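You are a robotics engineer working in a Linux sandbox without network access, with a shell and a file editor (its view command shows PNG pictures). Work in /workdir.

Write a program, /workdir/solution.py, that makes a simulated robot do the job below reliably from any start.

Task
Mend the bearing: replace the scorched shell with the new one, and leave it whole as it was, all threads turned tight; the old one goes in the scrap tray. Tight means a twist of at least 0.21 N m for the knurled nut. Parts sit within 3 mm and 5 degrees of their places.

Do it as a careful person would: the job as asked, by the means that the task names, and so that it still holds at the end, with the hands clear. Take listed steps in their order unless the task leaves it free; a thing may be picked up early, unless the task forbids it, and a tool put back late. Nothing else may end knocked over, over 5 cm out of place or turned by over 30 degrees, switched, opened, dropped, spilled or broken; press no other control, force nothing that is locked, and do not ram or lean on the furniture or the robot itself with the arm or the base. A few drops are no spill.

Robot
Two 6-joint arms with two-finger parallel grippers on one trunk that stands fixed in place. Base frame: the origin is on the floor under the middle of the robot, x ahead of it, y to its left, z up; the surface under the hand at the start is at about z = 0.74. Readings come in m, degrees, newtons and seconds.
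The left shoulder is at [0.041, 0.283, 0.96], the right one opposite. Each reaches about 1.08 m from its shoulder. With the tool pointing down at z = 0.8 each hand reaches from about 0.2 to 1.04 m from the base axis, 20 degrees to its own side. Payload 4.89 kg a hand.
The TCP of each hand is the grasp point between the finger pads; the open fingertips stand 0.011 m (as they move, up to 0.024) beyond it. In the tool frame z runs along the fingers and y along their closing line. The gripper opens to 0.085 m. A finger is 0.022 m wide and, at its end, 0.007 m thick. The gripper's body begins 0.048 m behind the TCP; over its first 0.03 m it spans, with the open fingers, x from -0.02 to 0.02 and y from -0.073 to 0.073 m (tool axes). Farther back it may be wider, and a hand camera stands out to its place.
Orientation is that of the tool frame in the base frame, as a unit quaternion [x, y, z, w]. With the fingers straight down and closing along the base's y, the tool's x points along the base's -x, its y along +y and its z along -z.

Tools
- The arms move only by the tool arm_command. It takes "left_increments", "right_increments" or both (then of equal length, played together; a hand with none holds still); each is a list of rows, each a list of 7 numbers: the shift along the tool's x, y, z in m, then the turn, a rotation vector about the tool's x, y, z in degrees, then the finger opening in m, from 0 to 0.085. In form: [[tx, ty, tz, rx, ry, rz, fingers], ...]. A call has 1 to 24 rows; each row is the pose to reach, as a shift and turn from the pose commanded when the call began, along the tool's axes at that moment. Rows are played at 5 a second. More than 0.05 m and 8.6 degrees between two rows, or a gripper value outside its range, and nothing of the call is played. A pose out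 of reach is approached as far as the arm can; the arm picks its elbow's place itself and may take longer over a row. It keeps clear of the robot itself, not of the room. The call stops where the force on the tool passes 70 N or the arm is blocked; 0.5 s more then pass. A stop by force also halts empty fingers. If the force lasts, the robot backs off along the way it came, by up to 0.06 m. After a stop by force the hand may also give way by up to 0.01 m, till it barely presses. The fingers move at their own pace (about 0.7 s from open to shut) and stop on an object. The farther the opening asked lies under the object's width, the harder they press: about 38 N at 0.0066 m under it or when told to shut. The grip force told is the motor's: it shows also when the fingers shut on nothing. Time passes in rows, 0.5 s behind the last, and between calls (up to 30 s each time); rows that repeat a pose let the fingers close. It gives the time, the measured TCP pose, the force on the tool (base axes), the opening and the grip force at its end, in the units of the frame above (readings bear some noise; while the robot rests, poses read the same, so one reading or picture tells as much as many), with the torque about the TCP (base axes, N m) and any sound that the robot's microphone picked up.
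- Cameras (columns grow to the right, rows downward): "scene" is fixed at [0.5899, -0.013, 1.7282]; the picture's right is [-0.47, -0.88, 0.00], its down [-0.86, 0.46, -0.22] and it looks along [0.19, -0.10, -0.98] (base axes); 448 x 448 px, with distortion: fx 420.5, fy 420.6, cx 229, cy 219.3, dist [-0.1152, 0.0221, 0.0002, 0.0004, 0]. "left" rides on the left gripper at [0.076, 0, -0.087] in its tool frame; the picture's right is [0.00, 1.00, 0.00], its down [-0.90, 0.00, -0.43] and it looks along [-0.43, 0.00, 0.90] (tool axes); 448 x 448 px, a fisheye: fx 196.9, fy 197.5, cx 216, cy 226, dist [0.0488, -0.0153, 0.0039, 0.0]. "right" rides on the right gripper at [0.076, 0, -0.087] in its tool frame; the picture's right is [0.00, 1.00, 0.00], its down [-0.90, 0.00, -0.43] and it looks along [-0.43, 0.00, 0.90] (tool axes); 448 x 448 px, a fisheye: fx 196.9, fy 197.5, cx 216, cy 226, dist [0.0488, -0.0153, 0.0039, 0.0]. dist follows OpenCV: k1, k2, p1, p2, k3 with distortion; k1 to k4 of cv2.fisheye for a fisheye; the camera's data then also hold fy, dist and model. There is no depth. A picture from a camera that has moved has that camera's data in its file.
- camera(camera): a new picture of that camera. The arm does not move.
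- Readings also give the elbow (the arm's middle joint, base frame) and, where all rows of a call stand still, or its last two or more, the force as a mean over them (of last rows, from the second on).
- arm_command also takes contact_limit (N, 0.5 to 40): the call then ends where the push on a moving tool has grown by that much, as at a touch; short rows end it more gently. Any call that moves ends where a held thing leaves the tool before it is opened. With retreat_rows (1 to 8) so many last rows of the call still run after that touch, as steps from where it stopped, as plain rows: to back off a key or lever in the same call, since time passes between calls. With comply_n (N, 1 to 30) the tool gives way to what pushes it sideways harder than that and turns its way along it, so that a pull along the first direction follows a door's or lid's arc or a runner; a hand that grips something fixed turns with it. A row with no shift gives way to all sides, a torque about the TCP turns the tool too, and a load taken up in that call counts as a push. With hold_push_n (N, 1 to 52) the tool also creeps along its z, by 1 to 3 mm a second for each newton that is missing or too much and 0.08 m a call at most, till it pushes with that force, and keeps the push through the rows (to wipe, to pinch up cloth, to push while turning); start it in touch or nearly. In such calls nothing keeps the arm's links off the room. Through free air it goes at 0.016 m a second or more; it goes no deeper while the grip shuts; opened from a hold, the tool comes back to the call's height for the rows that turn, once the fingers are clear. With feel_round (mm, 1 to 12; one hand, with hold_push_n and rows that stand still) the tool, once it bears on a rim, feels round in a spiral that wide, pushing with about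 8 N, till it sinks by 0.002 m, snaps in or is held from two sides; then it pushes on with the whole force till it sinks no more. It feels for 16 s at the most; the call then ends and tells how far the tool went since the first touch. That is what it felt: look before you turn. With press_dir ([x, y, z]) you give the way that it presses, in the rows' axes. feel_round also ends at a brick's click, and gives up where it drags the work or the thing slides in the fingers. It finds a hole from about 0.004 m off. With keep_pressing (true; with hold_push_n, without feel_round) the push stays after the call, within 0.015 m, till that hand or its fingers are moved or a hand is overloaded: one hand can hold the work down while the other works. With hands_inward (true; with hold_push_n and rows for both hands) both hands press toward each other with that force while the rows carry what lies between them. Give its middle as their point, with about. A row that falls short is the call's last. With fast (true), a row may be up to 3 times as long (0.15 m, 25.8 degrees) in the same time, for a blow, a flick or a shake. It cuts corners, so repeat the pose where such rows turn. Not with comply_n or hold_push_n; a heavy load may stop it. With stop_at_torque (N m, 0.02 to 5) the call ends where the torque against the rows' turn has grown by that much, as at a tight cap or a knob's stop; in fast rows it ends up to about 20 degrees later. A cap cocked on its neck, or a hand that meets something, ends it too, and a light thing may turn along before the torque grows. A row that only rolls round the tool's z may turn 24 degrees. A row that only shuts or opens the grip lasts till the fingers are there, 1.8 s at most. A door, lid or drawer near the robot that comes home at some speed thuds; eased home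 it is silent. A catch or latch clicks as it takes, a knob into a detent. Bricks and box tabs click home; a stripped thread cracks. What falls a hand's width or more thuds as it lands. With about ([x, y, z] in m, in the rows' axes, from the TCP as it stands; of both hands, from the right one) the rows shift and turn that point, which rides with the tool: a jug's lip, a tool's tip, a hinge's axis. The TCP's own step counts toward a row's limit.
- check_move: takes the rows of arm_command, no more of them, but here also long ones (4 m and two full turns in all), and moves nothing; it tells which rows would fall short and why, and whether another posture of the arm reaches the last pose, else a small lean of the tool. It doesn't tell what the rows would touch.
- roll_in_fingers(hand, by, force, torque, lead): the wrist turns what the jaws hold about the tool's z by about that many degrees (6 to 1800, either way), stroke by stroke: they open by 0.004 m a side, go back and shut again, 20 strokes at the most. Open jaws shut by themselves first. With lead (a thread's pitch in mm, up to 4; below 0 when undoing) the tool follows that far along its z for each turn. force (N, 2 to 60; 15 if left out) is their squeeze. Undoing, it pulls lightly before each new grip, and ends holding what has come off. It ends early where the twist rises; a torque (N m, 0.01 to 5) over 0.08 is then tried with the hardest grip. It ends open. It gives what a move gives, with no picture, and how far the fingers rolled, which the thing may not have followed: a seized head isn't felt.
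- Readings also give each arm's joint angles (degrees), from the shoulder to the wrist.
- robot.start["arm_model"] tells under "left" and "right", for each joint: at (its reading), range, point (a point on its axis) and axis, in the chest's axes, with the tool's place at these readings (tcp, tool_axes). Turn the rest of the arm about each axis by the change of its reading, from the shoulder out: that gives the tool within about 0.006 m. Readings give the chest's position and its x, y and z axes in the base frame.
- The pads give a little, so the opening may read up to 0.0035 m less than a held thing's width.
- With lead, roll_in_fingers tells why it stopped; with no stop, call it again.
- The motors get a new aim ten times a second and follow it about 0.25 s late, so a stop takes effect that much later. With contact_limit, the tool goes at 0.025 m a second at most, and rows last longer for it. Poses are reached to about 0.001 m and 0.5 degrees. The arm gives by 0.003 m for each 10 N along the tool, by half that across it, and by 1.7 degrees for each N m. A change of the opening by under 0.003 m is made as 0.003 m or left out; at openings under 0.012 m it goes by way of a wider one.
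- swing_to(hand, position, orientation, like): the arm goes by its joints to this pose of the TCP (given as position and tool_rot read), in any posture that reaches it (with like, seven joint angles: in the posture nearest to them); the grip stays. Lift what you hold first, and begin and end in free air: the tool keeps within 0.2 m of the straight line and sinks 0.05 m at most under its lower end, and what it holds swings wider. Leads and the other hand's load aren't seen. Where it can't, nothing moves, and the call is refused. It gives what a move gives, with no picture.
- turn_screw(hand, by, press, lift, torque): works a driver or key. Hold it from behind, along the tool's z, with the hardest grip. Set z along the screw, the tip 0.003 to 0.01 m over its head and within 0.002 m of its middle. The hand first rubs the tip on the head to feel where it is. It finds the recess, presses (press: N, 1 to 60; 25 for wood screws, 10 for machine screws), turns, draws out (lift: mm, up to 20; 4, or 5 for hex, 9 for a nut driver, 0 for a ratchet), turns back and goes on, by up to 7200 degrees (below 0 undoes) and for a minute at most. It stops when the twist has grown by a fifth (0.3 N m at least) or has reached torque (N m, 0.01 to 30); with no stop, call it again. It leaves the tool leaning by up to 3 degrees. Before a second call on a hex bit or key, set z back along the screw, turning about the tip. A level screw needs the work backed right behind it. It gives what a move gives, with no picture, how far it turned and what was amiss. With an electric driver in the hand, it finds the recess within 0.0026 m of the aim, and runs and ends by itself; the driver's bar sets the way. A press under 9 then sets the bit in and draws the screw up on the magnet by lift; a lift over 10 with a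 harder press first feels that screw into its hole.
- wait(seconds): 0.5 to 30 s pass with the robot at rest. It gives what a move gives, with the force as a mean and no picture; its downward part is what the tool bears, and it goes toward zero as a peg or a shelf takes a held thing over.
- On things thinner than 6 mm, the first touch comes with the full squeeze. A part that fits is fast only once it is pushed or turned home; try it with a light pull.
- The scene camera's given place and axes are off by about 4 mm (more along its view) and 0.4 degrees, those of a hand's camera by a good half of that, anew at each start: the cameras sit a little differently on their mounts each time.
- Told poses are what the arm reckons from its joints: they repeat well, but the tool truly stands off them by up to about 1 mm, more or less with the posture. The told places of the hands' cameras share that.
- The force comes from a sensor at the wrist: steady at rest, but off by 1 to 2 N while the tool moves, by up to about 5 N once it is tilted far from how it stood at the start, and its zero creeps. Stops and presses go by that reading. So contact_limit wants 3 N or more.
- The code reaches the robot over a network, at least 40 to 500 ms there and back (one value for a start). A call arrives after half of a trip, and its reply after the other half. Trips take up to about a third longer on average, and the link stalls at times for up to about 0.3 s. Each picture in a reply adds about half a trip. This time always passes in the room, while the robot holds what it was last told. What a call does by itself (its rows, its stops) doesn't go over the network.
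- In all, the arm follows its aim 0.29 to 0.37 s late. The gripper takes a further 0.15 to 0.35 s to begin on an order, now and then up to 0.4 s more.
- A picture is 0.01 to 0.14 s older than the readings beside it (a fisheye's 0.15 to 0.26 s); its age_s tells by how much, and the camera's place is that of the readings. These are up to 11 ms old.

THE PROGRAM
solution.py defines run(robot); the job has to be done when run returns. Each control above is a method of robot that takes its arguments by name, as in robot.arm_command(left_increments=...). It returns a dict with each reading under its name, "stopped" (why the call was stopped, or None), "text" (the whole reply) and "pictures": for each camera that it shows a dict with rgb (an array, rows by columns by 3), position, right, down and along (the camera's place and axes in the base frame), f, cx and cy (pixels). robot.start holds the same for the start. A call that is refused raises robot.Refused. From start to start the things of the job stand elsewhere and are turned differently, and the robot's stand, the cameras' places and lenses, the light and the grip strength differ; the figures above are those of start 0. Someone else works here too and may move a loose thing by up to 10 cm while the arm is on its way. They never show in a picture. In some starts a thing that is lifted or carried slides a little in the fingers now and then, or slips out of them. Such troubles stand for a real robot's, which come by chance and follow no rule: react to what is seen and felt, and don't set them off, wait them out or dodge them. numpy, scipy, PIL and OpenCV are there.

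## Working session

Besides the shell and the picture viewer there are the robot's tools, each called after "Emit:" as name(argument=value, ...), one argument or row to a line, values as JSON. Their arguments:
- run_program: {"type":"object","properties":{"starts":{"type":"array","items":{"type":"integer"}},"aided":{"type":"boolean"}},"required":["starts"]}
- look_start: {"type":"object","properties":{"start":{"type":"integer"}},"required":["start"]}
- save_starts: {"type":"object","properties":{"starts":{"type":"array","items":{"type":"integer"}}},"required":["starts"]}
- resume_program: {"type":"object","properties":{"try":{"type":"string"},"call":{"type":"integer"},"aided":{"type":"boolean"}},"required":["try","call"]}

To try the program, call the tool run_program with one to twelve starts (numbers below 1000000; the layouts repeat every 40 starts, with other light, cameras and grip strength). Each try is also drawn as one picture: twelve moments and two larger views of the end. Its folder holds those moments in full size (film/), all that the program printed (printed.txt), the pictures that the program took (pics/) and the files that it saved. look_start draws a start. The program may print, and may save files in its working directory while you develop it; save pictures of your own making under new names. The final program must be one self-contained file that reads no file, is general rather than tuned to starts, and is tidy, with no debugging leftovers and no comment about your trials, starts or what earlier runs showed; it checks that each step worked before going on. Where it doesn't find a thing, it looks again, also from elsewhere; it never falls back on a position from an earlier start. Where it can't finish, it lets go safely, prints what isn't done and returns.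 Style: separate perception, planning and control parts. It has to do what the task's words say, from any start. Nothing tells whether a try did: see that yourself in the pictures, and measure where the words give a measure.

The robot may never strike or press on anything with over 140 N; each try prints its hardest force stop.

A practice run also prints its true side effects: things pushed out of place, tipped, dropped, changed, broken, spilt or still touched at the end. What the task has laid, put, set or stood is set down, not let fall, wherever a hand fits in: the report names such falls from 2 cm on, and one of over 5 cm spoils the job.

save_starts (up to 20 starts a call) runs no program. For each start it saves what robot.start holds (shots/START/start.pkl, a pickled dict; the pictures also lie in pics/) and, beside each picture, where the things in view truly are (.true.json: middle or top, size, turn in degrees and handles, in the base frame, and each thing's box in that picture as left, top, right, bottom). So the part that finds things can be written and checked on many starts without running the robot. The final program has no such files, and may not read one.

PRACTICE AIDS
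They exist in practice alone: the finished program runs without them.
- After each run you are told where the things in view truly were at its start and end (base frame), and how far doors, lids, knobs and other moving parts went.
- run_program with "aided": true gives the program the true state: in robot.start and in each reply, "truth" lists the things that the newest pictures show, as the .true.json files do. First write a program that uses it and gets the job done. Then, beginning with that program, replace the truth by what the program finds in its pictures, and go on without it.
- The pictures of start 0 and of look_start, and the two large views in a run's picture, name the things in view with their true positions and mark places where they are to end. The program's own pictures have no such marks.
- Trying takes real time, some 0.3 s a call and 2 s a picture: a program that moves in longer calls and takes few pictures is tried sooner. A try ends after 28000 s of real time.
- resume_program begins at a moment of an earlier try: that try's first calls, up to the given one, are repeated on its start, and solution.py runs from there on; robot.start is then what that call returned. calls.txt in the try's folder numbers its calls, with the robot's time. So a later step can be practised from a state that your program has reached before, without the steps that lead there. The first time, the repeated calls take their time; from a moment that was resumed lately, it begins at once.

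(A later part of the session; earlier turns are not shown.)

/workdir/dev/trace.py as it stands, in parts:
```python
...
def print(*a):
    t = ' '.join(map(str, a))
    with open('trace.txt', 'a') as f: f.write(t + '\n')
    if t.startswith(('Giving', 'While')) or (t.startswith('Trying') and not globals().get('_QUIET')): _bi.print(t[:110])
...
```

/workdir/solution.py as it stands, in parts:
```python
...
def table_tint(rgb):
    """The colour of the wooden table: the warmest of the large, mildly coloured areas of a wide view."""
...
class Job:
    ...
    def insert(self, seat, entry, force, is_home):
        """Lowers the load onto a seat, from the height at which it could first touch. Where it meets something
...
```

View /workdir/runs/025_start81/film.png

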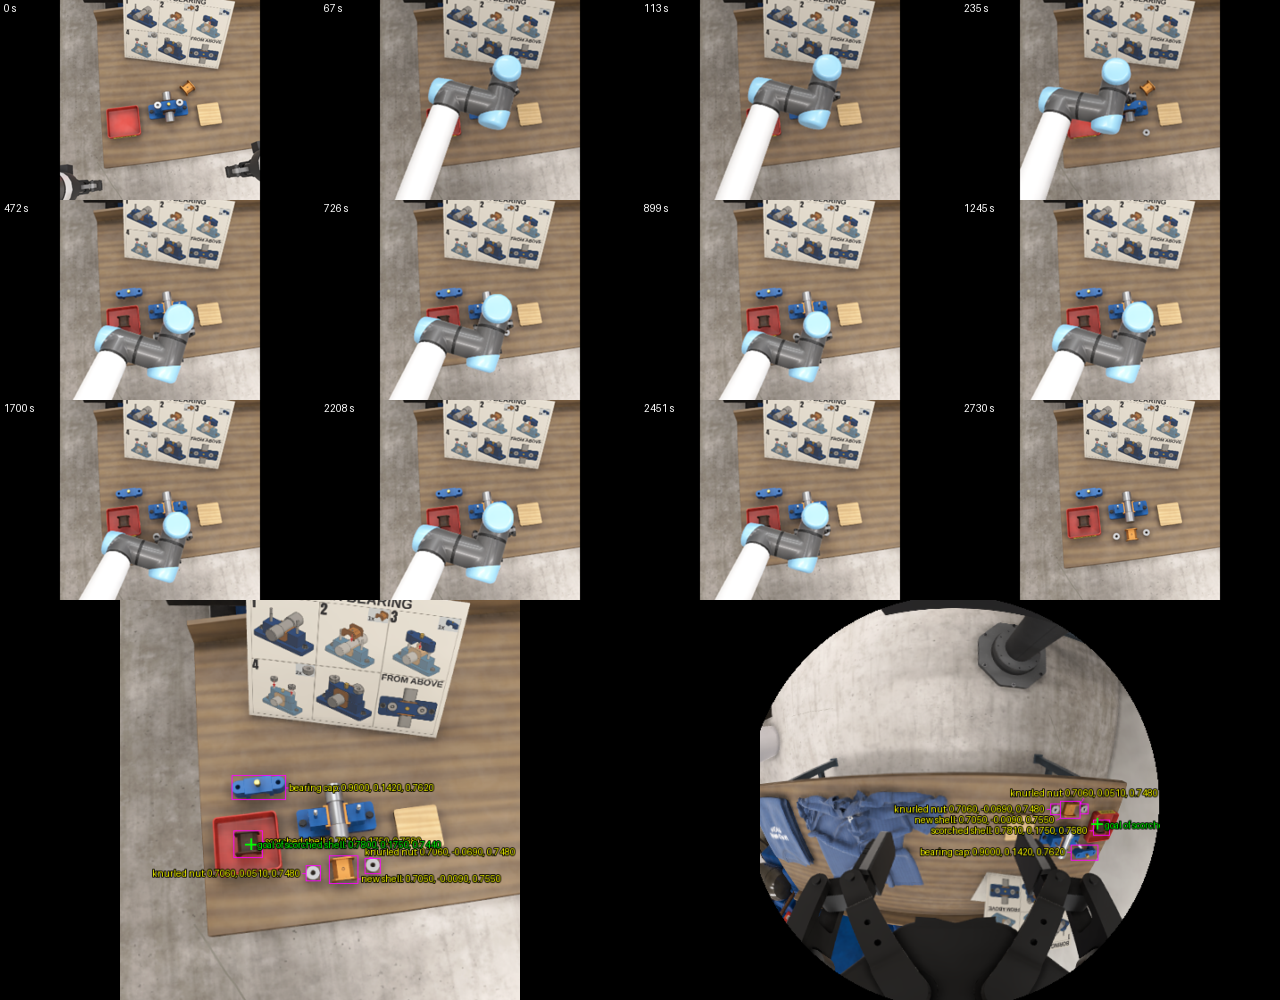

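View /workdir/runs/025_start85/film.png

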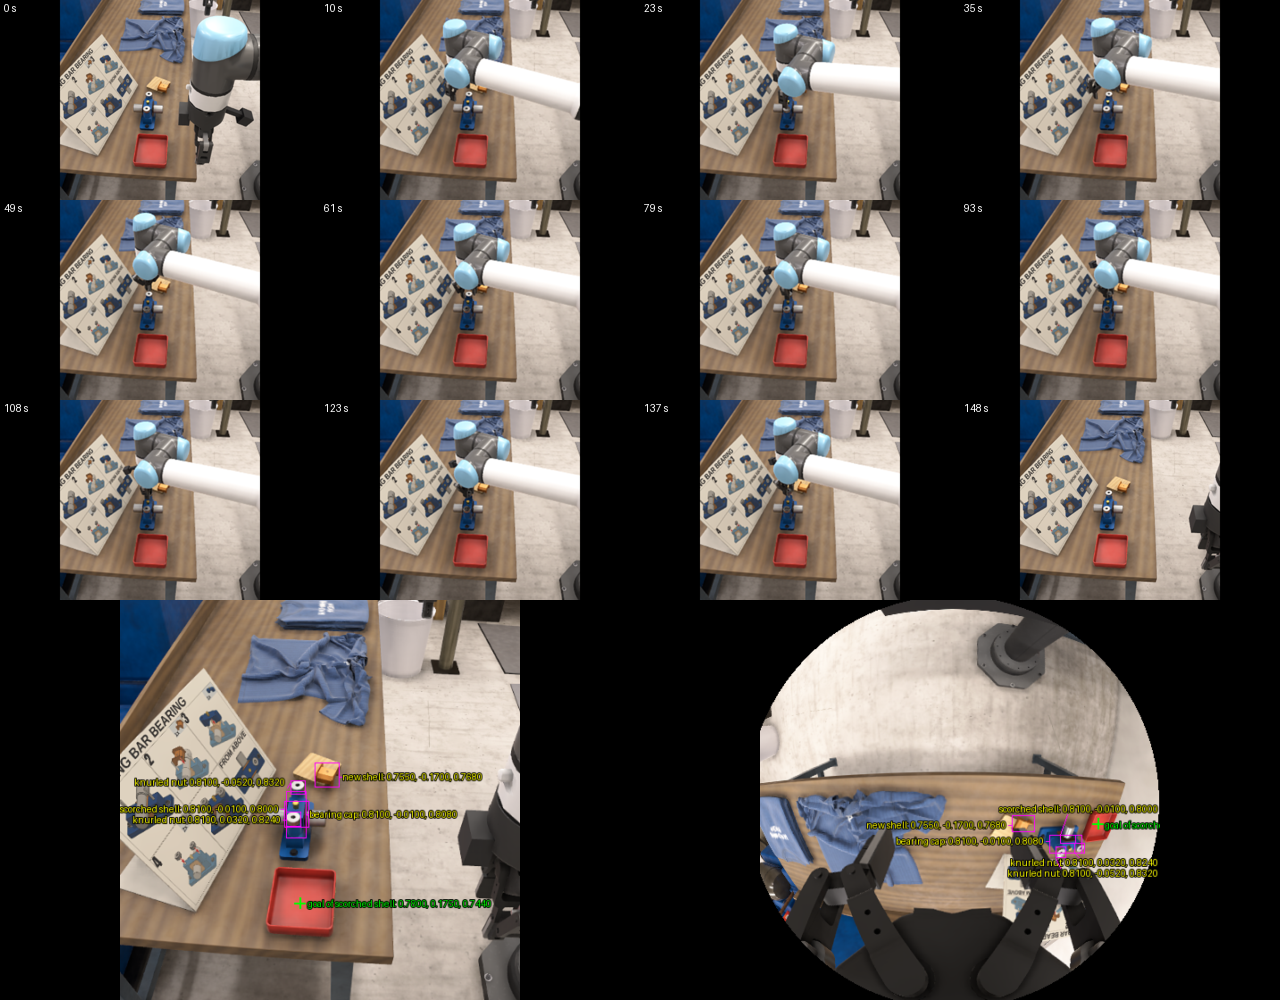

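```bash
cd /workdir; ls runs/025_start81 runs/025_start81/pics | head -80; ls runs/025_start85/pics; cat dev/trace.py
```

```text
runs/025_start81:
calls.txt
film
film.png
pics
printed.txt
solution.py

runs/025_start81/pics:
000_left.json
000_left.png
000_right.json
000_right.png
000_scene.json
000_scene.png
006_scene.json
006_scene.png
010_left.json
010_left.png
014_left.json
014_left.png
018_left.json
018_left.png
022_left.json
022_left.png
026_left.json
026_left.png
1004_left.json
1004_left.png
1018_left.json
1018_left.png
1033_left.json
1033_left.png
1047_left.json
1047_left.png
1056_left.json
1056_left.png
1070_left.json
1070_left.png
1085_left.json
1085_left.png
1099_left.json
1099_left.png
1113_left.json
1113_left.png
1127_left.json
1127_left.png
1142_left.json
1142_left.png
1156_left.json
1156_left.png
1170_left.json
1170_left.png
1184_left.json
1184_left.png
160_left.json
160_left.png
167_left.json
167_left.png
171_left.json
171_left.png
175_right.json
175_right.png
193_left.json
193_left.png
203_left.json
203_left.png
219_left.json
219_left.png
234_left.json
234_left.png
244_left.json
244_left.png
259_left.json
259_left.png
274_left.json
274_left.png
289_left.json
289_left.png
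304_left.json
000_left.json
000_left.png
000_right.json
000_right.png
000_scene.json
000_scene.png
005_scene.json
005_scene.png
009_left.json
009_left.png
013_left.json
013_left.png
019_left.json
019_left.png
022_left.json
022_left.png
026_left.json
026_left.png
030_left.json
030_left.png
033_left.json
033_left.png
088_left.json
088_left.png
090_left.json
090_left.png


# ---- development trace ----
def heading(frame): return np.degrees(np.arctan2(frame[1, 0], frame[0, 0]))
import pickle as _pk, time as _tm
_LOG = []; _TRUTH = {}
import builtins as _bi
def print(*a):
    t = ' '.join(map(str, a))
    with open('trace.txt', 'a') as f: f.write(t + '\n')
    if t.startswith(('Giving', 'While')) or (t.startswith('Trying') and not globals().get('_QUIET')): _bi.print(t[:110])
def _f(T):
    if T is None: return 'None'
    return '[%.1f %.1f %.1f] h%.1f l%.1f' % (*(T[:3,3]*1000), heading(T), lean(T))
def _wrapm(cls, name, show):
    old = getattr(cls, name)
    def new(self, *a, **k):
        t0 = _tm.process_time()
        r = old(self, *a, **k)
        print(show(self, r, *a, **k), '(%.1fs)' % (_tm.process_time()-t0))
        return r
    setattr(cls, name, new)
class _Rob:
    def __init__(s, r): s.r, s.start, s.Refused, s.n = r, r.start, r.Refused, 0
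    def arm_command(s, **k):
        r = s.r.arm_command(**k); s.n += 1
        h = 'left' if 'left_increments' in k else 'right'; rows = k[h+'_increments']
        T = pose(r[h+'_position'], Rotation.from_quat(r[h+'_tool_rot']).as_matrix())
        print('    #%d %.1f %s n%d %s j6 %.0f F%s Mz%.2f w%.1f g%.0f %s %s %s' % (s.n, r['time'], h[0], len(rows), _f(T@DOWN), r[h+'_joint angles'][6], r[h+'_wrist_force'], r[h+'_moment'][2], r[h+'_width']*1000, r[h+'_grip_force'],
              {a[:7]:b for a,b in k.items() if 'incr' not in a} or '', (r['stopped'] or '')[:100].replace('the force on the tool changed by as much as was asked','CONTACT'), [(a,str(r[a])[:80]) for a in r if 'reach' in a or 'sound' in a or 'hear' in a] or ''))
        return r
    def wait(s, **k): s.n += 1; return s.r.wait(**k)
    def camera(s, **k):
        r = s.r.camera(**k); s.n += 1
        if 'truth' in r:
            _TRUTH['now'] = r['truth']
        return r
_oldview = Camera.view
def _view(self, blockers=()):
    pic = self.robot.camera(camera=self.name)['pictures'][self.name]
    v = View(pic, self.tint, self.mount, blockers); w = _JOB[0].work
    _LOG.append(dict(n=self.robot.n, cam=self.name, pic=pic, tint=self.tint, mount=(self.mount.prior, self.mount.spread), table=w.table, truth=_TRUTH.get('now'),
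                     places={p.name: p.place for p in w.parts}, arms={a.hand: (a.tool, a.width, a.load and (a.load.part.name, a.load.grasp.tool)) for a in _JOB[0].hands.arms}))
    print('  view %d (#%d) %s' % (len(_LOG)-1, self.robot.n, self.name))
    return v
Camera.view = _view
def _true(name):
    name = {'cap':'bearing cap','bearing':'bearing cap','first nut':'knurled nut','second nut':'knurled nut'}.get(name, name)
    return ['%s y%.0f t%d' % (t['centre'], t['yaw'], t['tilt']) for t in _TRUTH.get('now', []) if t['name']==name and 'centre' in t] or ''
def _sg(s, r, part, views, point, earlier):
    _LOG[-1].update(part=part.name, point=point, nth=len(views), found=[tuple(x) for x in r])
    if not r: return '  sighting %s none %s' % (part.name, _true(part.name))
    x = r[0]
    return '  sighting %s %.2f%s mid %s h%.0f l%.0f %s next %s' % (part.name, x.score, 'F' if x.freedom is FULL_FREEDOM else 'S' if x.freedom is SEAT_FREEDOM else 'L', np.round(carry(x.place, part.kind.shape.middle)*1000,1).tolist(), heading(x.place), lean(x.place), _true(part.name), ['%.2f' % y.score for y in r[1:2]])
_wrapm(Seeker, 'sightings', _sg)
_wrapm(Seeker, 'survey', lambda s, r: '  survey ' + '; '.join('%s %s' % (p.name, _f(p.place)) for p in s.work.parts if p.place is not None))
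_wrapm(Seeker, 'measure_bearing', lambda s, r, arm: '  bearing %s %s mount %s' % (arm.hand, _f(s.work.bearing.place), np.round(motion_of(arm.camera.mount.value)*[1e3,1e3,1e3,57.3,57.3,57.3],2)))
_wrapm(Seeker, 'measure_load', lambda s, r, arm: '  housing moved %s load %s %s' % (np.round(motion_of(inverse(s.work.bearing.place)@r)*[1e3,1e3,1e3,57.3,57.3,57.3],2), np.round(carry(arm.load_place, arm.load.part.kind.shape.middle)*1000,1), _true(arm.load.part.name)))
_wrapm(Planner, 'transfer', lambda s, r, arm, part, g, goals: '  transfer %s %s %s' % (arm.hand, part.name, r and 'cost %.1f w%.0f take %s put %s' % (r.grasp.cost, r.grasp.width*1000, _f(part.place@r.grasp.tool@DOWN), _f(r.place))))
_wrapm(Threads, 'tighten', lambda s, r: '  tighten %.2f' % r)
_wrapm(Threads, 'run_down', lambda s, r: '  run down %.2f turns' % r)
_oldheld = fit_held
def fit_held(kind, tool, place, view, known):
    r = _oldheld(kind, tool, place, view, known)
    print('  held %.2f change in tool axes' % r.score, np.round(motion_of(inverse(tool) @ r.place @ inverse(place) @ tool)*[1e3,1e3,1e3,57.3,57.3,57.3],1))
    return r
_oldfit = fit_edges
def fit_edges(views, *a, **k):
    r = _oldfit(views, *a, **k)
    if len(views) > 1: print('  joint fit %.2f' % r)
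    return r
_JOB = []
_oldinit = Job.__init__
def _init(self, robot): _oldinit(self, robot); _JOB.append(self)
Job.__init__ = _init
_oldrun = run
def run(robot):
    try: _oldrun(_Rob(robot))
    finally: _pk.dump(_LOG, open('log.pkl', 'wb'))
```

```bash
cd /workdir; cat > dev/mont.py <<'E'
import sys, cv2, numpy as np
run=sys.argv[1]; ims=[]
for n in sys.argv[2:]:
    im=cv2.imread(f'runs/{run}/pics/{n}.png'); cv2.putText(im,n,(4,16),0,0.55,(0,255,255),2); ims.append(im)
while len(ims)%3: ims.append(np.zeros_like(ims[0]))
cv2.imwrite('view/a.png', np.vstack([np.hstack(ims[i:i+3]) for i in range(0,len(ims),3)]))
E
python3 dev/mont.py 025_start85 000_scene 000_left 000_right 005_scene 009_left 013_left 019_left 030_left 088_left; cp view/a.png view/b.png; python3 dev/mont.py 025_start81 193_left 203_left 219_left 234_left 244_left 259_left 274_left 289_left 304_left; sed -n 170,310p runs/025_start81/calls.txt | tr '\n' ';' | sed 's/arm_command/A/g'
```

```text
170 438.6 s A;171 443.3 s A;172 445.1 s A;173 446.8 s A;174 448.3 s A;175 449.8 s A;176 451.2 s wait;177 451.7 s camera;178 461.2 s A;179 463.3 s A;180 466.5 s A;181 468.3 s A;182 471.0 s A;183 472.2 s A;184 473.8 s A;185 478.2 s A;186 479.9 s A;187 481.6 s A;188 483.0 s A;189 485.1 s A;190 486.6 s wait;191 487.1 s camera;192 494.1 s A;193 495.6 s A;194 498.5 s A;195 500.9 s A;196 502.6 s A;197 504.2 s A;198 506.3 s A;199 507.8 s wait;200 508.3 s camera;201 517.2 s A;202 519.3 s A;203 522.4 s A;204 524.0 s A;205 526.8 s A;206 528.0 s A;207 529.5 s A;208 534.2 s A;209 535.8 s A;210 537.4 s A;211 539.0 s A;212 540.4 s A;213 541.8 s wait;214 542.2 s camera;215 550.2 s A;216 552.3 s A;217 555.3 s A;218 557.2 s A;219 559.9 s A;220 561.2 s A;221 562.7 s A;222 567.0 s A;223 568.6 s A;224 570.3 s A;225 571.9 s A;226 573.3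 s A;227 574.8 s wait;228 575.1 s camera;229 584.4 s A;230 585.8 s A;231 588.6 s A;232 590.3 s A;233 592.9 s A;234 594.1 s A;235 595.6 s A;236 600.2 s A;237 602.0 s A;238 603.7 s A;239 605.3 s A;240 606.8 s A;241 608.2 s wait;242 608.6 s camera;243 617.5 s A;244 619.5 s A;245 622.5 s A;246 625.0 s A;247 627.6 s A;248 629.0 s A;249 630.4 s A;250 635.0 s A;251 636.4 s A;252 638.0 s A;253 639.6 s A;254 641.7 s A;255 643.1 s wait;256 643.5 s camera;257 652.7 s A;258 654.1 s A;259 657.1 s A;260 659.0 s A;261 661.6 s A;262 662.9 s A;263 664.3 s A;264 668.9 s A;265 670.6 s A;266 672.2 s A;267 673.8 s A;268 675.3 s A;269 676.7 s wait;270 677.1 s camera;271 683.8 s A;272 685.2 s A;273 688.3 s A;274 690.1 s A;275 692.8 s A;276 694.1 s A;277 695.6 s A;278 700.1 s A;279 701.7 s A;280 703.5 s A;281 705.0 s A;282 706.4 s A;283 707.9 s wait;284 708.3 s camera;285 714.7 s A;286 716.2 s A;287 719.2 s A;288 721.5 s A;289 724.3 s A;290 725.5 s A;291 727.0 s A;292 731.6 s A;293 733.4 s A;294 735.1 s A;295 736.6 s A;296 738.8 s A;297 740.2 s wait;298 740.7 s camera;299 749.5 s A;300 750.9 s A;301 753.7 s A;302 756.2 s A;303 758.8 s A;304 760.0 s A;305 761.5 s A;306 765.9 s A;307 767.6 s A;308 769.2 s A;309 770.8 s A;310 772.2 s A;
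```

View /workdir/view/b.png

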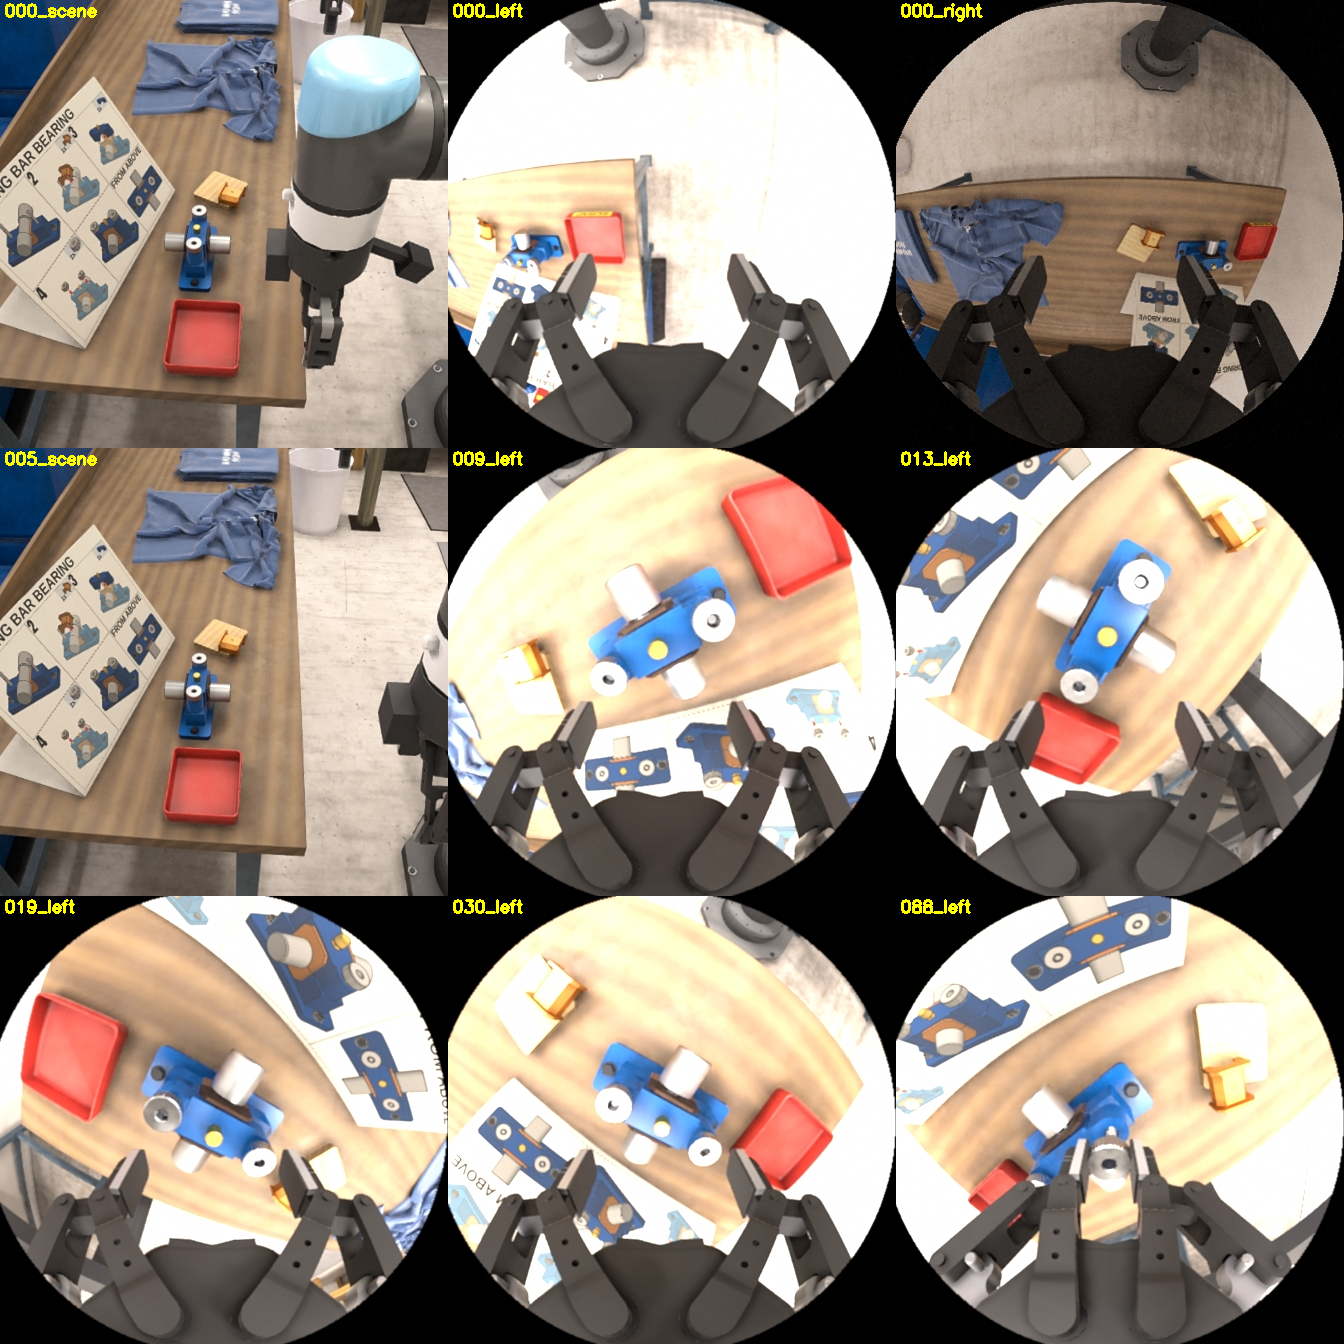

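View /workdir/view/a.png

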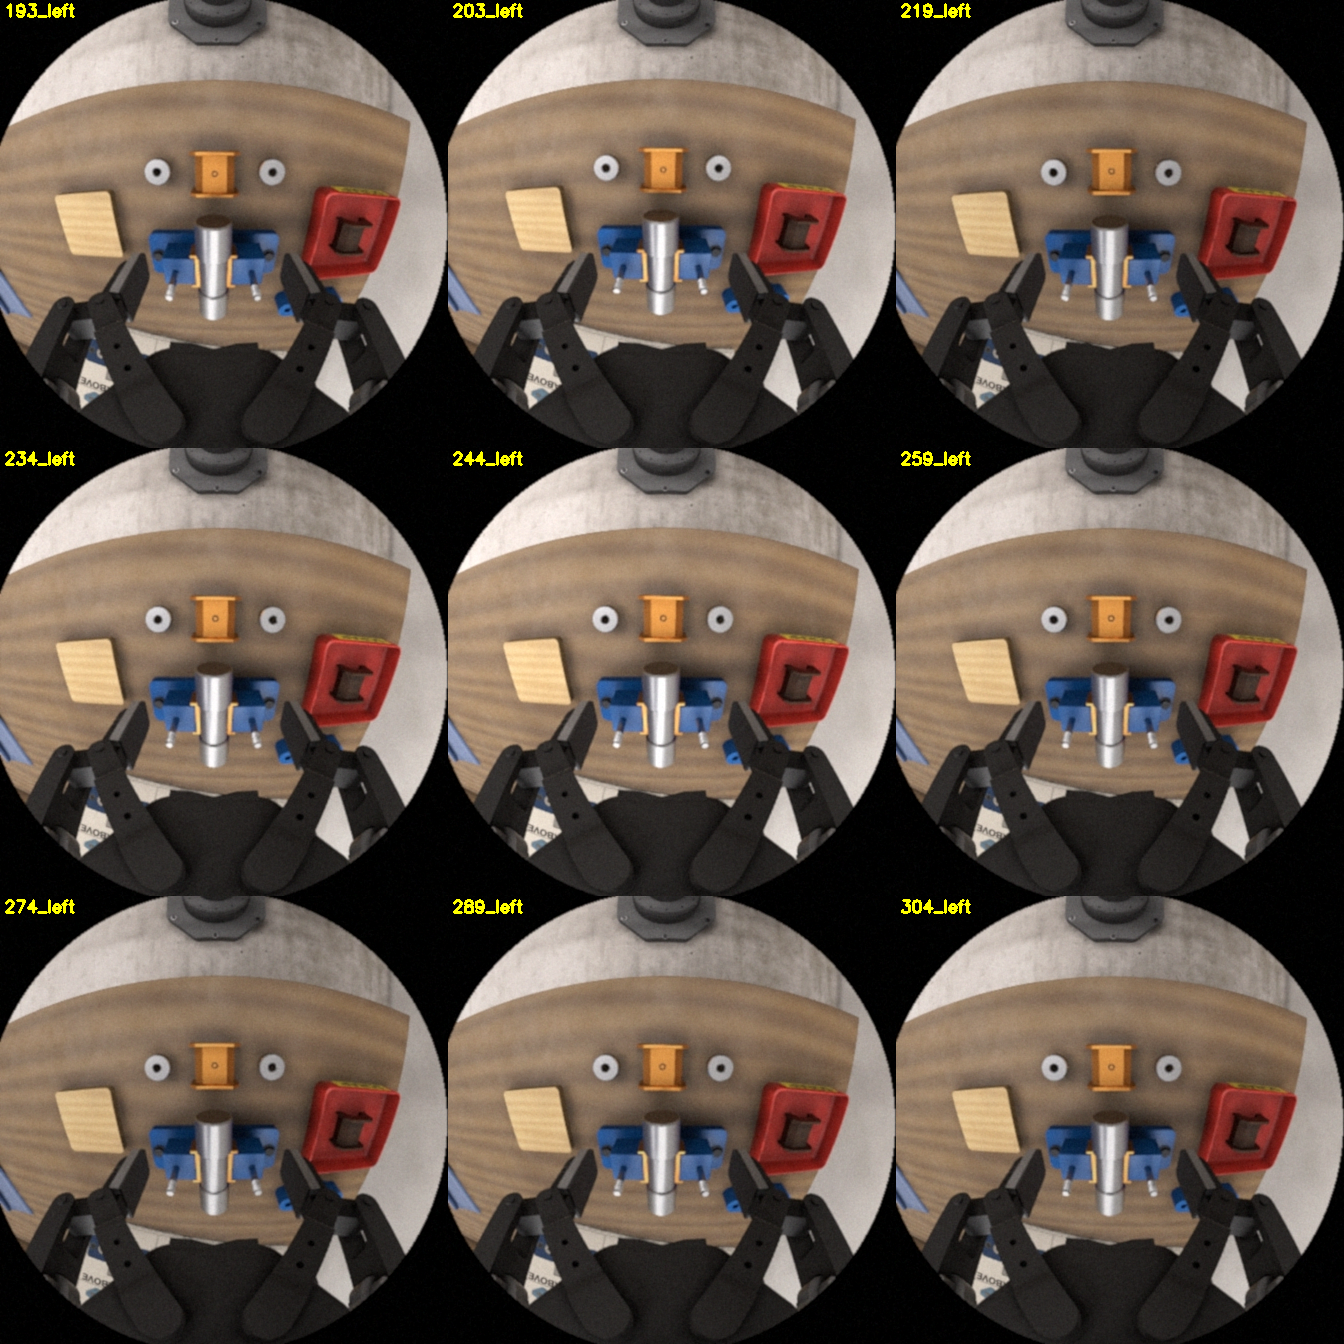

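```bash
cd /workdir; ls shots | wc -l; ls shots/0 shots/0/* | head -20; cat > dev/e1.py <<'E'
import sys, json, glob, numpy as np, cv2
sys.path.insert(0,'/workdir')
import solution as S
seen={}
for d in sorted(glob.glob('runs/*_start*')):
    s=int(d.split('start')[1]); seen[s]=d
for s,d in sorted(seen.items()):
    out=[]
    for c in ('scene','left','right'):
        im=cv2.imread(f'{d}/pics/000_{c}.png')
        if im is None: continue
        t=S.table_tint(im[...,::-1]); g=np.exp(t[2]); r=g*np.exp(t[0]); b=g/np.exp(t[1])
        out.append('%s %3.0f %3.0f %3.0f sat%.2f'%(c[0],r-8,g-8,b-8,(im.max(2)>=254).mean()))
    print(s,' | '.join(out))
E
python3 dev/e1.py
```

```text
40
shots/0/start.pkl

shots/0:
pics
start.pkl

shots/0/pics:
000_left.json
000_left.png
000_left.true.json
000_right.json
000_right.png
000_right.true.json
000_scene.json
000_scene.png
000_scene.true.json
0 s 126 107  85 sat0.01 | l 123 105  84 sat0.00 | r 134 119  99 sat0.00
1 s 137 120  91 sat0.02 | l 135 103  73 sat0.00 | r 134 107  76 sat0.00
2 s 139 115  96 sat0.04 | l 154 137 121 sat0.03 | r 139 118  99 sat0.00
3 s 131 105  79 sat0.00 | l 168 138 102 sat0.01 | r 165 138 103 sat0.00
4 s 131 108  86 sat0.00 | l 133 108  85 sat0.00 | r 148 121  95 sat0.00
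5 s 138 113  90 sat0.00 | l 116  97  76 sat0.00 | r 163 134 106 sat0.03
6 s 128 102  79 sat0.01 | l 131 106  81 sat0.00 | r 148 120  92 sat0.00
7 s 135 113  90 sat0.00 | l 132 110  85 sat0.00 | r 139 117  94 sat0.00
8 s 140 105  76 sat0.00 | l 139 107  78 sat0.00 | r 138 115  89 sat0.00
9 s 150 128 101 sat0.00 | l 158 137 109 sat0.00 | r 161 139 115 sat0.00
10 s 160 134 106 sat0.03 | l 165 139 111 sat0.00 | r 167 130 100 sat0.00
11 s 145 122  99 sat0.00 | l 122 104  82 sat0.00 | r 142 120  94 sat0.00
12 s 141 114  89 sat0.03 | l 126 105  84 sat0.00 | r 122 101  78 sat0.00
13 s 139 108  79 sat0.00 | l 155 121  90 sat0.00 | r 158 125  93 sat0.00
14 s 129 107  82 sat0.00 | l 124  99  75 sat0.00 | r 133 109  86 sat0.00
15 s 125  98  75 sat0.00 | l 141 113  87 sat0.01 | r 151 111  82 sat0.04
16 s 125 104  83 sat0.00 | l 145 117  84 sat0.00 | r 136 112  89 sat0.00
17 s 163 133 103 sat0.03 | l 196 157 120 sat0.10 | r 159 125  96 sat0.00
18 s 112  94  80 sat0.00 | l 105  91  78 sat0.00 | r 128 112  96 sat0.00
19 s 140 115  89 sat0.00 | l 142 116  93 sat0.00 | r 132 112  90 sat0.00
20 s 132 109  81 sat0.02 | l 135 113  85 sat0.00 | r 139 115  86 sat0.00
21 s 122 103  82 sat0.01 | l 130 109  86 sat0.00 | r 125 104  81 sat0.00
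22 s 131 106  82 sat0.00 | l 126 104  82 sat0.00 | r 142 119  94 sat0.00
23 s 142 114  91 sat0.01 | l 150 116  89 sat0.00 | r 149 119  95 sat0.00
24 s 133 110  87 sat0.00 | l 138 116  93 sat0.00 | r 136 113  91 sat0.00
25 
26 
27 s 130 104  78 sat0.01 | l 126  99  72 sat0.00 | r 136 106  76 sat0.00
28 s 120  96  76 sat0.01 | l 146 123 101 sat0.00 | r 142 114  88 sat0.00
29 s 143 120  96 sat0.00 | l 178 155 128 sat0.10 | r 131 114  94 sat0.00
30 s 142 111  86 sat0.00 | l 159 129 104 sat0.01 | r 147 120  97 sat0.00
31 
32 s 149 122  94 sat0.00 | l 180 146 112 sat0.01 | r 110  96  77 sat0.00
33 s 136 113  89 sat0.03 | l 144 118  89 sat0.00 | r 143 115  89 sat0.00
34 s 131 107  84 sat0.01 | l 131 111  90 sat0.00 | r 112  96  76 sat0.00
35 s 133 110  87 sat0.00 | l 138 114  92 sat0.00 | r 149 111  83 sat0.00
36 s 111  95  79 sat0.00 | l 136 112  90 sat0.00 | r 124 106  86 sat0.00
37 s 154 128  95 sat0.00 | l 151 125  93 sat0.00 | r 166 138 101 sat0.00
38 s 142 112  83 sat0.00 | l 156 128  96 sat0.01 | r 172 130  93 sat0.02
39 s 129 105  83 sat0.01 | l 145 121  98 sat0.00 | r 143 115  88 sat0.00
60 s 149 119  89 sat0.01 | l 128 104  79 sat0.00 | r 151 126  98 sat0.00
62 s 122  98  78 sat0.00 | l 158 123  96 sat0.02 | r 138 111  87 sat0.00
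63 s 127 106  88 sat0.00 | l 133 103  80 sat0.00 | r 157 127 104 sat0.00
66 s 131 106  81 sat0.00 | l 128 101  75 sat0.00 | r 136 116  89 sat0.00
67 s 134 109  86 sat0.01 | l 113  89  69 sat0.00 | r 120 122 107 sat0.00
69 s 157 131 100 sat0.02 | l 177 148 114 sat0.04 | r 174 139 104 sat0.01
71 s 146 127 107 sat0.03 | l 152 127 103 sat0.00 | r 138 111  88 sat0.00
72 s 143 115  88 sat0.01 | l 151 122  96 sat0.00 | r 138 112  87 sat0.00
73 s 125 100  75 sat0.00 | l 132 101  75 sat0.00 | r 128  94  68 sat0.00
74 s 165 144 119 sat0.07 | l 133 114  93 sat0.00 | r 154 136 109 sat0.03
75 s 166 140 112 sat0.05 | l 184 146 111 sat0.08 | r 143 118  92 sat0.00
76 s 122 100  75 sat0.00 | l 126 105  83 sat0.00 | r 140 119  94 sat0.00
80 s 113  99  83 sat0.00 | l 121 102  82 sat0.00 | r 136 113  89 sat0.00
81 s 142 122 100 sat0.00 | l 172 143 116 sat0.03 | r 136 117  94 sat0.00
82 s 119  96  75 sat0.00 | l 153 130 107 sat0.03 | r 141 117  92 sat0.00
83 s 124 105  87 sat0.01 | l 110  90  72 sat0.00 | r 131 107  84 sat0.00
84 s 101  84  65 sat0.00 | l 111  90  71 sat0.00 | r 132 106  83 sat0.00
85 s 156 127  99 sat0.02 | l  85  79  75 sat0.50 | r 135 106  80 sat0.00
86 s 120  97  77 sat0.00 | l 127 103  82 sat0.00 | r 120  99  78 sat0.00
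87 s 120  96  71 sat0.00 | l 141 108  81 sat0.00 | r 167 133  99 sat0.04
88 s 118  94  72 sat0.00 | l 142 113  86 sat0.00 | r 161 127  96 sat0.02
89 s 152 116  84 sat0.02 | l 159 129  95 sat0.06 | r 167 138 103 sat0.09
90 s 126  99  77 sat0.00 | l 141 116  89 sat0.00 | r 122  99  77 sat0.00
91 s 146 120  92 sat0.00 | l 157 135 106 sat0.00 | r 189 157 120 sat0.14[ WARN:0@9.185] global loadsave.cpp:275 findDecoder imread_('runs/024_start25/pics/000_scene.png'): can't open/read file: check file path/integrity
[ WARN:0@9.185] global loadsave.cpp:275 findDecoder imread_('runs/024_start25/pics/000_left.png'): can't open/read file: check file path/integrity
[ WARN:0@9.185] global loadsave.cpp:275 findDecoder imread_('runs/024_start25/pics/000_right.png'): can't open/read file: check file path/integrity
[ WARN:0@9.185] global loadsave.cpp:275 findDecoder imread_('runs/022_start26/pics/000_scene.png'): can't open/read file: check file path/integrity
[ WARN:0@9.185] global loadsave.cpp:275 findDecoder imread_('runs/022_start26/pics/000_left.png'): can't open/read file: check file path/integrity
[ WARN:0@9.186] global loadsave.cpp:275 findDecoder imread_('runs/022_start26/pics/000_right.png'): can't open/read file: check file path/integrity
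[ WARN:0@9.620] global loadsave.cpp:275 findDecoder imread_('runs/019_start31/pics/000_scene.png'): can't open/read file: check file path/integrity
[ WARN:0@9.621] global loadsave.cpp:275 findDecoder imread_('runs/019_start31/pics/000_left.png'): can't open/read file: check file path/integrity
[ WARN:0@9.621] global loadsave.cpp:275 findDecoder imread_('runs/019_start31/pics/000_right.png'): can't open/read file: check file path/integrity
```

Emit:
save_starts(
  starts=[1000,1001,1002,1003,1004,1005,1006,1007,1008,1009,1010,1011,1012,1013,1014,1015,1016,1017,1018,1019],
)

```text
shots/1000: start.pkl, pics/000_scene.true.json, pics/000_right.true.json, pics/000_left.true.json
shots/1001: start.pkl, pics/000_scene.true.json, pics/000_right.true.json, pics/000_left.true.json
shots/1002: start.pkl, pics/000_scene.true.json, pics/000_right.true.json, pics/000_left.true.json
shots/1003: start.pkl, pics/000_scene.true.json, pics/000_right.true.json, pics/000_left.true.json
shots/1004: start.pkl, pics/000_scene.true.json, pics/000_right.true.json, pics/000_left.true.json
shots/1005: start.pkl, pics/000_scene.true.json, pics/000_right.true.json, pics/000_left.true.json
shots/1006: start.pkl, pics/000_scene.true.json, pics/000_right.true.json, pics/000_left.true.json
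shots/1007: start.pkl, pics/000_scene.true.json, pics/000_right.true.json, pics/000_left.true.json
shots/1008: start.pkl, pics/000_scene.true.json, pics/000_right.true.json, pics/000_left.true.json
shots/1009: start.pkl, pics/000_scene.true.json, pics/000_right.true.json, pics/000_left.true.json
shots/1010: start.pkl, pics/000_scene.true.json, pics/000_right.true.json, pics/000_left.true.json
shots/1011: start.pkl, pics/000_scene.true.json, pics/000_right.true.json, pics/000_left.true.json
shots/1012: start.pkl, pics/000_scene.true.json, pics/000_right.true.json, pics/000_left.true.json
shots/1013: start.pkl, pics/000_scene.true.json, pics/000_right.true.json, pics/000_left.true.json
shots/1014: start.pkl, pics/000_scene.true.json, pics/000_right.true.json, pics/000_left.true.json
shots/1015: start.pkl, pics/000_scene.true.json, pics/000_right.true.json, pics/000_left.true.json
shots/1016: start.pkl, pics/000_scene.true.json, pics/000_right.true.json, pics/000_left.true.json
shots/1017: start.pkl, pics/000_scene.true.json, pics/000_right.true.json, pics/000_left.true.json
shots/1018: start.pkl, pics/000_scene.true.json, pics/000_right.true.json, pics/000_left.true.json
shots/1019: start.pkl, pics/000_scene.true.json, pics/000_right.true.json, pics/000_left.true.json
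```

Emit:
save_starts(
  starts=[1020,1021,1022,1023,1024,1025,1026,1027,1028,1029,1030,1031,1032,1033,1034,1035,1036,1037,1038,1039],
)

```text
shots/1020: start.pkl, pics/000_scene.true.json, pics/000_right.true.json, pics/000_left.true.json
shots/1021: start.pkl, pics/000_scene.true.json, pics/000_right.true.json, pics/000_left.true.json
shots/1022: start.pkl, pics/000_scene.true.json, pics/000_right.true.json, pics/000_left.true.json
shots/1023: start.pkl, pics/000_scene.true.json, pics/000_right.true.json, pics/000_left.true.json
shots/1024: start.pkl, pics/000_scene.true.json, pics/000_right.true.json, pics/000_left.true.json
shots/1025: start.pkl, pics/000_scene.true.json, pics/000_right.true.json, pics/000_left.true.json
shots/1026: start.pkl, pics/000_scene.true.json, pics/000_right.true.json, pics/000_left.true.json
shots/1027: start.pkl, pics/000_scene.true.json, pics/000_right.true.json, pics/000_left.true.json
shots/1028: start.pkl, pics/000_scene.true.json, pics/000_right.true.json, pics/000_left.true.json
shots/1029: start.pkl, pics/000_scene.true.json, pics/000_right.true.json, pics/000_left.true.json
shots/1030: start.pkl, pics/000_scene.true.json, pics/000_right.true.json, pics/000_left.true.json
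shots/1031: start.pkl, pics/000_scene.true.json, pics/000_right.true.json, pics/000_left.true.json
shots/1032: start.pkl, pics/000_scene.true.json, pics/000_right.true.json, pics/000_left.true.json
shots/1033: start.pkl, pics/000_scene.true.json, pics/000_right.true.json, pics/000_left.true.json
shots/1034: start.pkl, pics/000_scene.true.json, pics/000_right.true.json, pics/000_left.true.json
shots/1035: start.pkl, pics/000_scene.true.json, pics/000_right.true.json, pics/000_left.true.json
shots/1036: start.pkl, pics/000_scene.true.json, pics/000_right.true.json, pics/000_left.true.json
shots/1037: start.pkl, pics/000_scene.true.json, pics/000_right.true.json, pics/000_left.true.json
shots/1038: start.pkl, pics/000_scene.true.json, pics/000_right.true.json, pics/000_left.true.json
shots/1039: start.pkl, pics/000_scene.true.json, pics/000_right.true.json, pics/000_left.true.json
```

Emit:
save_starts(
  starts=[1040,1041,1042,1043,1044,1045,1046,1047,1048,1049,1050,1051,1052,1053,1054,1055,1056,1057,1058,1059],
)

```text
shots/1040: start.pkl, pics/000_scene.true.json, pics/000_right.true.json, pics/000_left.true.json
shots/1041: start.pkl, pics/000_scene.true.json, pics/000_right.true.json, pics/000_left.true.json
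shots/1042: start.pkl, pics/000_scene.true.json, pics/000_right.true.json, pics/000_left.true.json
shots/1043: start.pkl, pics/000_scene.true.json, pics/000_right.true.json, pics/000_left.true.json
shots/1044: start.pkl, pics/000_scene.true.json, pics/000_right.true.json, pics/000_left.true.json
shots/1045: start.pkl, pics/000_scene.true.json, pics/000_right.true.json, pics/000_left.true.json
shots/1046: start.pkl, pics/000_scene.true.json, pics/000_right.true.json, pics/000_left.true.json
shots/1047: start.pkl, pics/000_scene.true.json, pics/000_right.true.json, pics/000_left.true.json
shots/1048: start.pkl, pics/000_scene.true.json, pics/000_right.true.json, pics/000_left.true.json
shots/1049: start.pkl, pics/000_scene.true.json, pics/000_right.true.json, pics/000_left.true.json
shots/1050: start.pkl, pics/000_scene.true.json, pics/000_right.true.json, pics/000_left.true.json
shots/1051: start.pkl, pics/000_scene.true.json, pics/000_right.true.json, pics/000_left.true.json
shots/1052: start.pkl, pics/000_scene.true.json, pics/000_right.true.json, pics/000_left.true.json
shots/1053: start.pkl, pics/000_scene.true.json, pics/000_right.true.json, pics/000_left.true.json
shots/1054: start.pkl, pics/000_scene.true.json, pics/000_right.true.json, pics/000_left.true.json
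shots/1055: start.pkl, pics/000_scene.true.json, pics/000_right.true.json, pics/000_left.true.json
shots/1056: start.pkl, pics/000_scene.true.json, pics/000_right.true.json, pics/000_left.true.json
shots/1057: start.pkl, pics/000_scene.true.json, pics/000_right.true.json, pics/000_left.true.json
shots/1058: start.pkl, pics/000_scene.true.json, pics/000_right.true.json, pics/000_left.true.json
shots/1059: start.pkl, pics/000_scene.true.json, pics/000_right.true.json, pics/000_left.true.json
```

Emit:
save_starts(
  starts=[1060,1061,1062,1063,1064,1065,1066,1067,1068,1069,1070,1071,1072,1073,1074,1075,1076,1077,1078,1079],
)

```text
shots/1060: start.pkl, pics/000_scene.true.json, pics/000_right.true.json, pics/000_left.true.json
shots/1061: start.pkl, pics/000_scene.true.json, pics/000_right.true.json, pics/000_left.true.json
shots/1062: start.pkl, pics/000_scene.true.json, pics/000_right.true.json, pics/000_left.true.json
shots/1063: start.pkl, pics/000_scene.true.json, pics/000_right.true.json, pics/000_left.true.json
shots/1064: start.pkl, pics/000_scene.true.json, pics/000_right.true.json, pics/000_left.true.json
shots/1065: start.pkl, pics/000_scene.true.json, pics/000_right.true.json, pics/000_left.true.json
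shots/1066: start.pkl, pics/000_scene.true.json, pics/000_right.true.json, pics/000_left.true.json
shots/1067: start.pkl, pics/000_scene.true.json, pics/000_right.true.json, pics/000_left.true.json
shots/1068: start.pkl, pics/000_scene.true.json, pics/000_right.true.json, pics/000_left.true.json
shots/1069: start.pkl, pics/000_scene.true.json, pics/000_right.true.json, pics/000_left.true.json
shots/1070: start.pkl, pics/000_scene.true.json, pics/000_right.true.json, pics/000_left.true.json
shots/1071: start.pkl, pics/000_scene.true.json, pics/000_right.true.json, pics/000_left.true.json
shots/1072: start.pkl, pics/000_scene.true.json, pics/000_right.true.json, pics/000_left.true.json
shots/1073: start.pkl, pics/000_scene.true.json, pics/000_right.true.json, pics/000_left.true.json
shots/1074: start.pkl, pics/000_scene.true.json, pics/000_right.true.json, pics/000_left.true.json
shots/1075: start.pkl, pics/000_scene.true.json, pics/000_right.true.json, pics/000_left.true.json
shots/1076: start.pkl, pics/000_scene.true.json, pics/000_right.true.json, pics/000_left.true.json
shots/1077: start.pkl, pics/000_scene.true.json, pics/000_right.true.json, pics/000_left.true.json
shots/1078: start.pkl, pics/000_scene.true.json, pics/000_right.true.json, pics/000_left.true.json
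shots/1079: start.pkl, pics/000_scene.true.json, pics/000_right.true.json, pics/000_left.true.json
```

Emit:
save_starts(
  starts=[85,67,81,91,1080,1081,1082,1083,1084,1085,1086,1087,1088,1089,1090,1091,1092,1093,1094,1095],
)

```text
shots/85: start.pkl, pics/000_scene.true.json, pics/000_right.true.json, pics/000_left.true.json
shots/67: start.pkl, pics/000_scene.true.json, pics/000_right.true.json, pics/000_left.true.json
shots/81: start.pkl, pics/000_scene.true.json, pics/000_right.true.json, pics/000_left.true.json
shots/91: start.pkl, pics/000_scene.true.json, pics/000_right.true.json, pics/000_left.true.json
shots/1080: start.pkl, pics/000_scene.true.json, pics/000_right.true.json, pics/000_left.true.json
shots/1081: start.pkl, pics/000_scene.true.json, pics/000_right.true.json, pics/000_left.true.json
shots/1082: start.pkl, pics/000_scene.true.json, pics/000_right.true.json, pics/000_left.true.json
shots/1083: start.pkl, pics/000_scene.true.json, pics/000_right.true.json, pics/000_left.true.json
shots/1084: start.pkl, pics/000_scene.true.json, pics/000_right.true.json, pics/000_left.true.json
shots/1085: start.pkl, pics/000_scene.true.json, pics/000_right.true.json, pics/000_left.true.json
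shots/1086: start.pkl, pics/000_scene.true.json, pics/000_right.true.json, pics/000_left.true.json
shots/1087: start.pkl, pics/000_scene.true.json, pics/000_right.true.json, pics/000_left.true.json
shots/1088: start.pkl, pics/000_scene.true.json, pics/000_right.true.json, pics/000_left.true.json
shots/1089: start.pkl, pics/000_scene.true.json, pics/000_right.true.json, pics/000_left.true.json
shots/1090: start.pkl, pics/000_scene.true.json, pics/000_right.true.json, pics/000_left.true.json
shots/1091: start.pkl, pics/000_scene.true.json, pics/000_right.true.json, pics/000_left.true.json
shots/1092: start.pkl, pics/000_scene.true.json, pics/000_right.true.json, pics/000_left.true.json
shots/1093: start.pkl, pics/000_scene.true.json, pics/000_right.true.json, pics/000_left.true.json
shots/1094: start.pkl, pics/000_scene.true.json, pics/000_right.true.json, pics/000_left.true.json
shots/1095: start.pkl, pics/000_scene.true.json, pics/000_right.true.json, pics/000_left.true.json
```

```bash
cd /workdir; cat shots/1000/pics/000_left.json; echo; cat shots/1000/pics/000_left.true.json | head -c 1500
```

```text
{"position": [0.4563, 0.2718, 1.1377], "right": [-0.0014, 1.0, 0.0017], "down": [0.9025, 0.0005, 0.4306], "along": [0.4306, 0.0022, -0.9025], "f": 196.9, "cx": 216.0, "cy": 226.0, "fy": 197.5, "dist": [0.0488, -0.0153, 0.0039, 0.0], "model": "fisheye", "age_s": 0.167}
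{"time_s": 0.0, "things": [{"name": "new shell", "centre": [0.797, -0.262, 0.764], "size": [0.05, 0.045, 0.029], "yaw": 131.0, "tilt": 20, "foot_top_z": [0.74, 0.788], "box": [41, 261, 59, 283]}, {"name": "bearing cap", "centre": [0.81, -0.01, 0.808], "size": [0.112, 0.035, 0.045], "yaw": -90.0, "tilt": 0, "foot_top_z": [0.786, 0.831], "box": [88, 282, 107, 298]}, {"name": "knurled nut", "centre": [0.81, 0.032, 0.824], "size": [0.028, 0.028, 0.017], "yaw": -90.0, "tilt": 0, "foot_top_z": [0.816, 0.833]}, {"name": "knurled nut", "centre": [0.81, -0.052, 0.824], "size": [0.028, 0.028, 0.017], "yaw": -90.0, "tilt": 0, "foot_top_z": [0.816, 0.833], "box": [85, 292, 98, 303]}, {"name": "scorched shell", "centre": [0.81, -0.01, 0.8], "size": [0.05, 0.045, 0.029], "yaw": -90.0, "tilt": 0, "foot_top_z": [0.786, 0.815], "box": [97, 281, 109, 292]}, {"name": "scrap tray", "top": [0.78, 0.175, 0.744], "size": [0.124, 0.114], "yaw": -90.0}, {"name": "parts board", "centre": [0.839, -0.217, 0.747], "size": [0.09, 0.09, 0.014], "yaw": -117.0, "tilt": 0, "foot_top_z": [0.74, 0.754], "box": [53, 264, 81, 297]}, {"name": "scrap tray", "centre": [0.78, 0.175, 0.756], "size": [0.13, 0.12, 0.032], "yaw": -90.0, "tilt": 0, "foot_top_z": [0.74, 0.772], "box": [147, 253, 204, 298]}]}
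```

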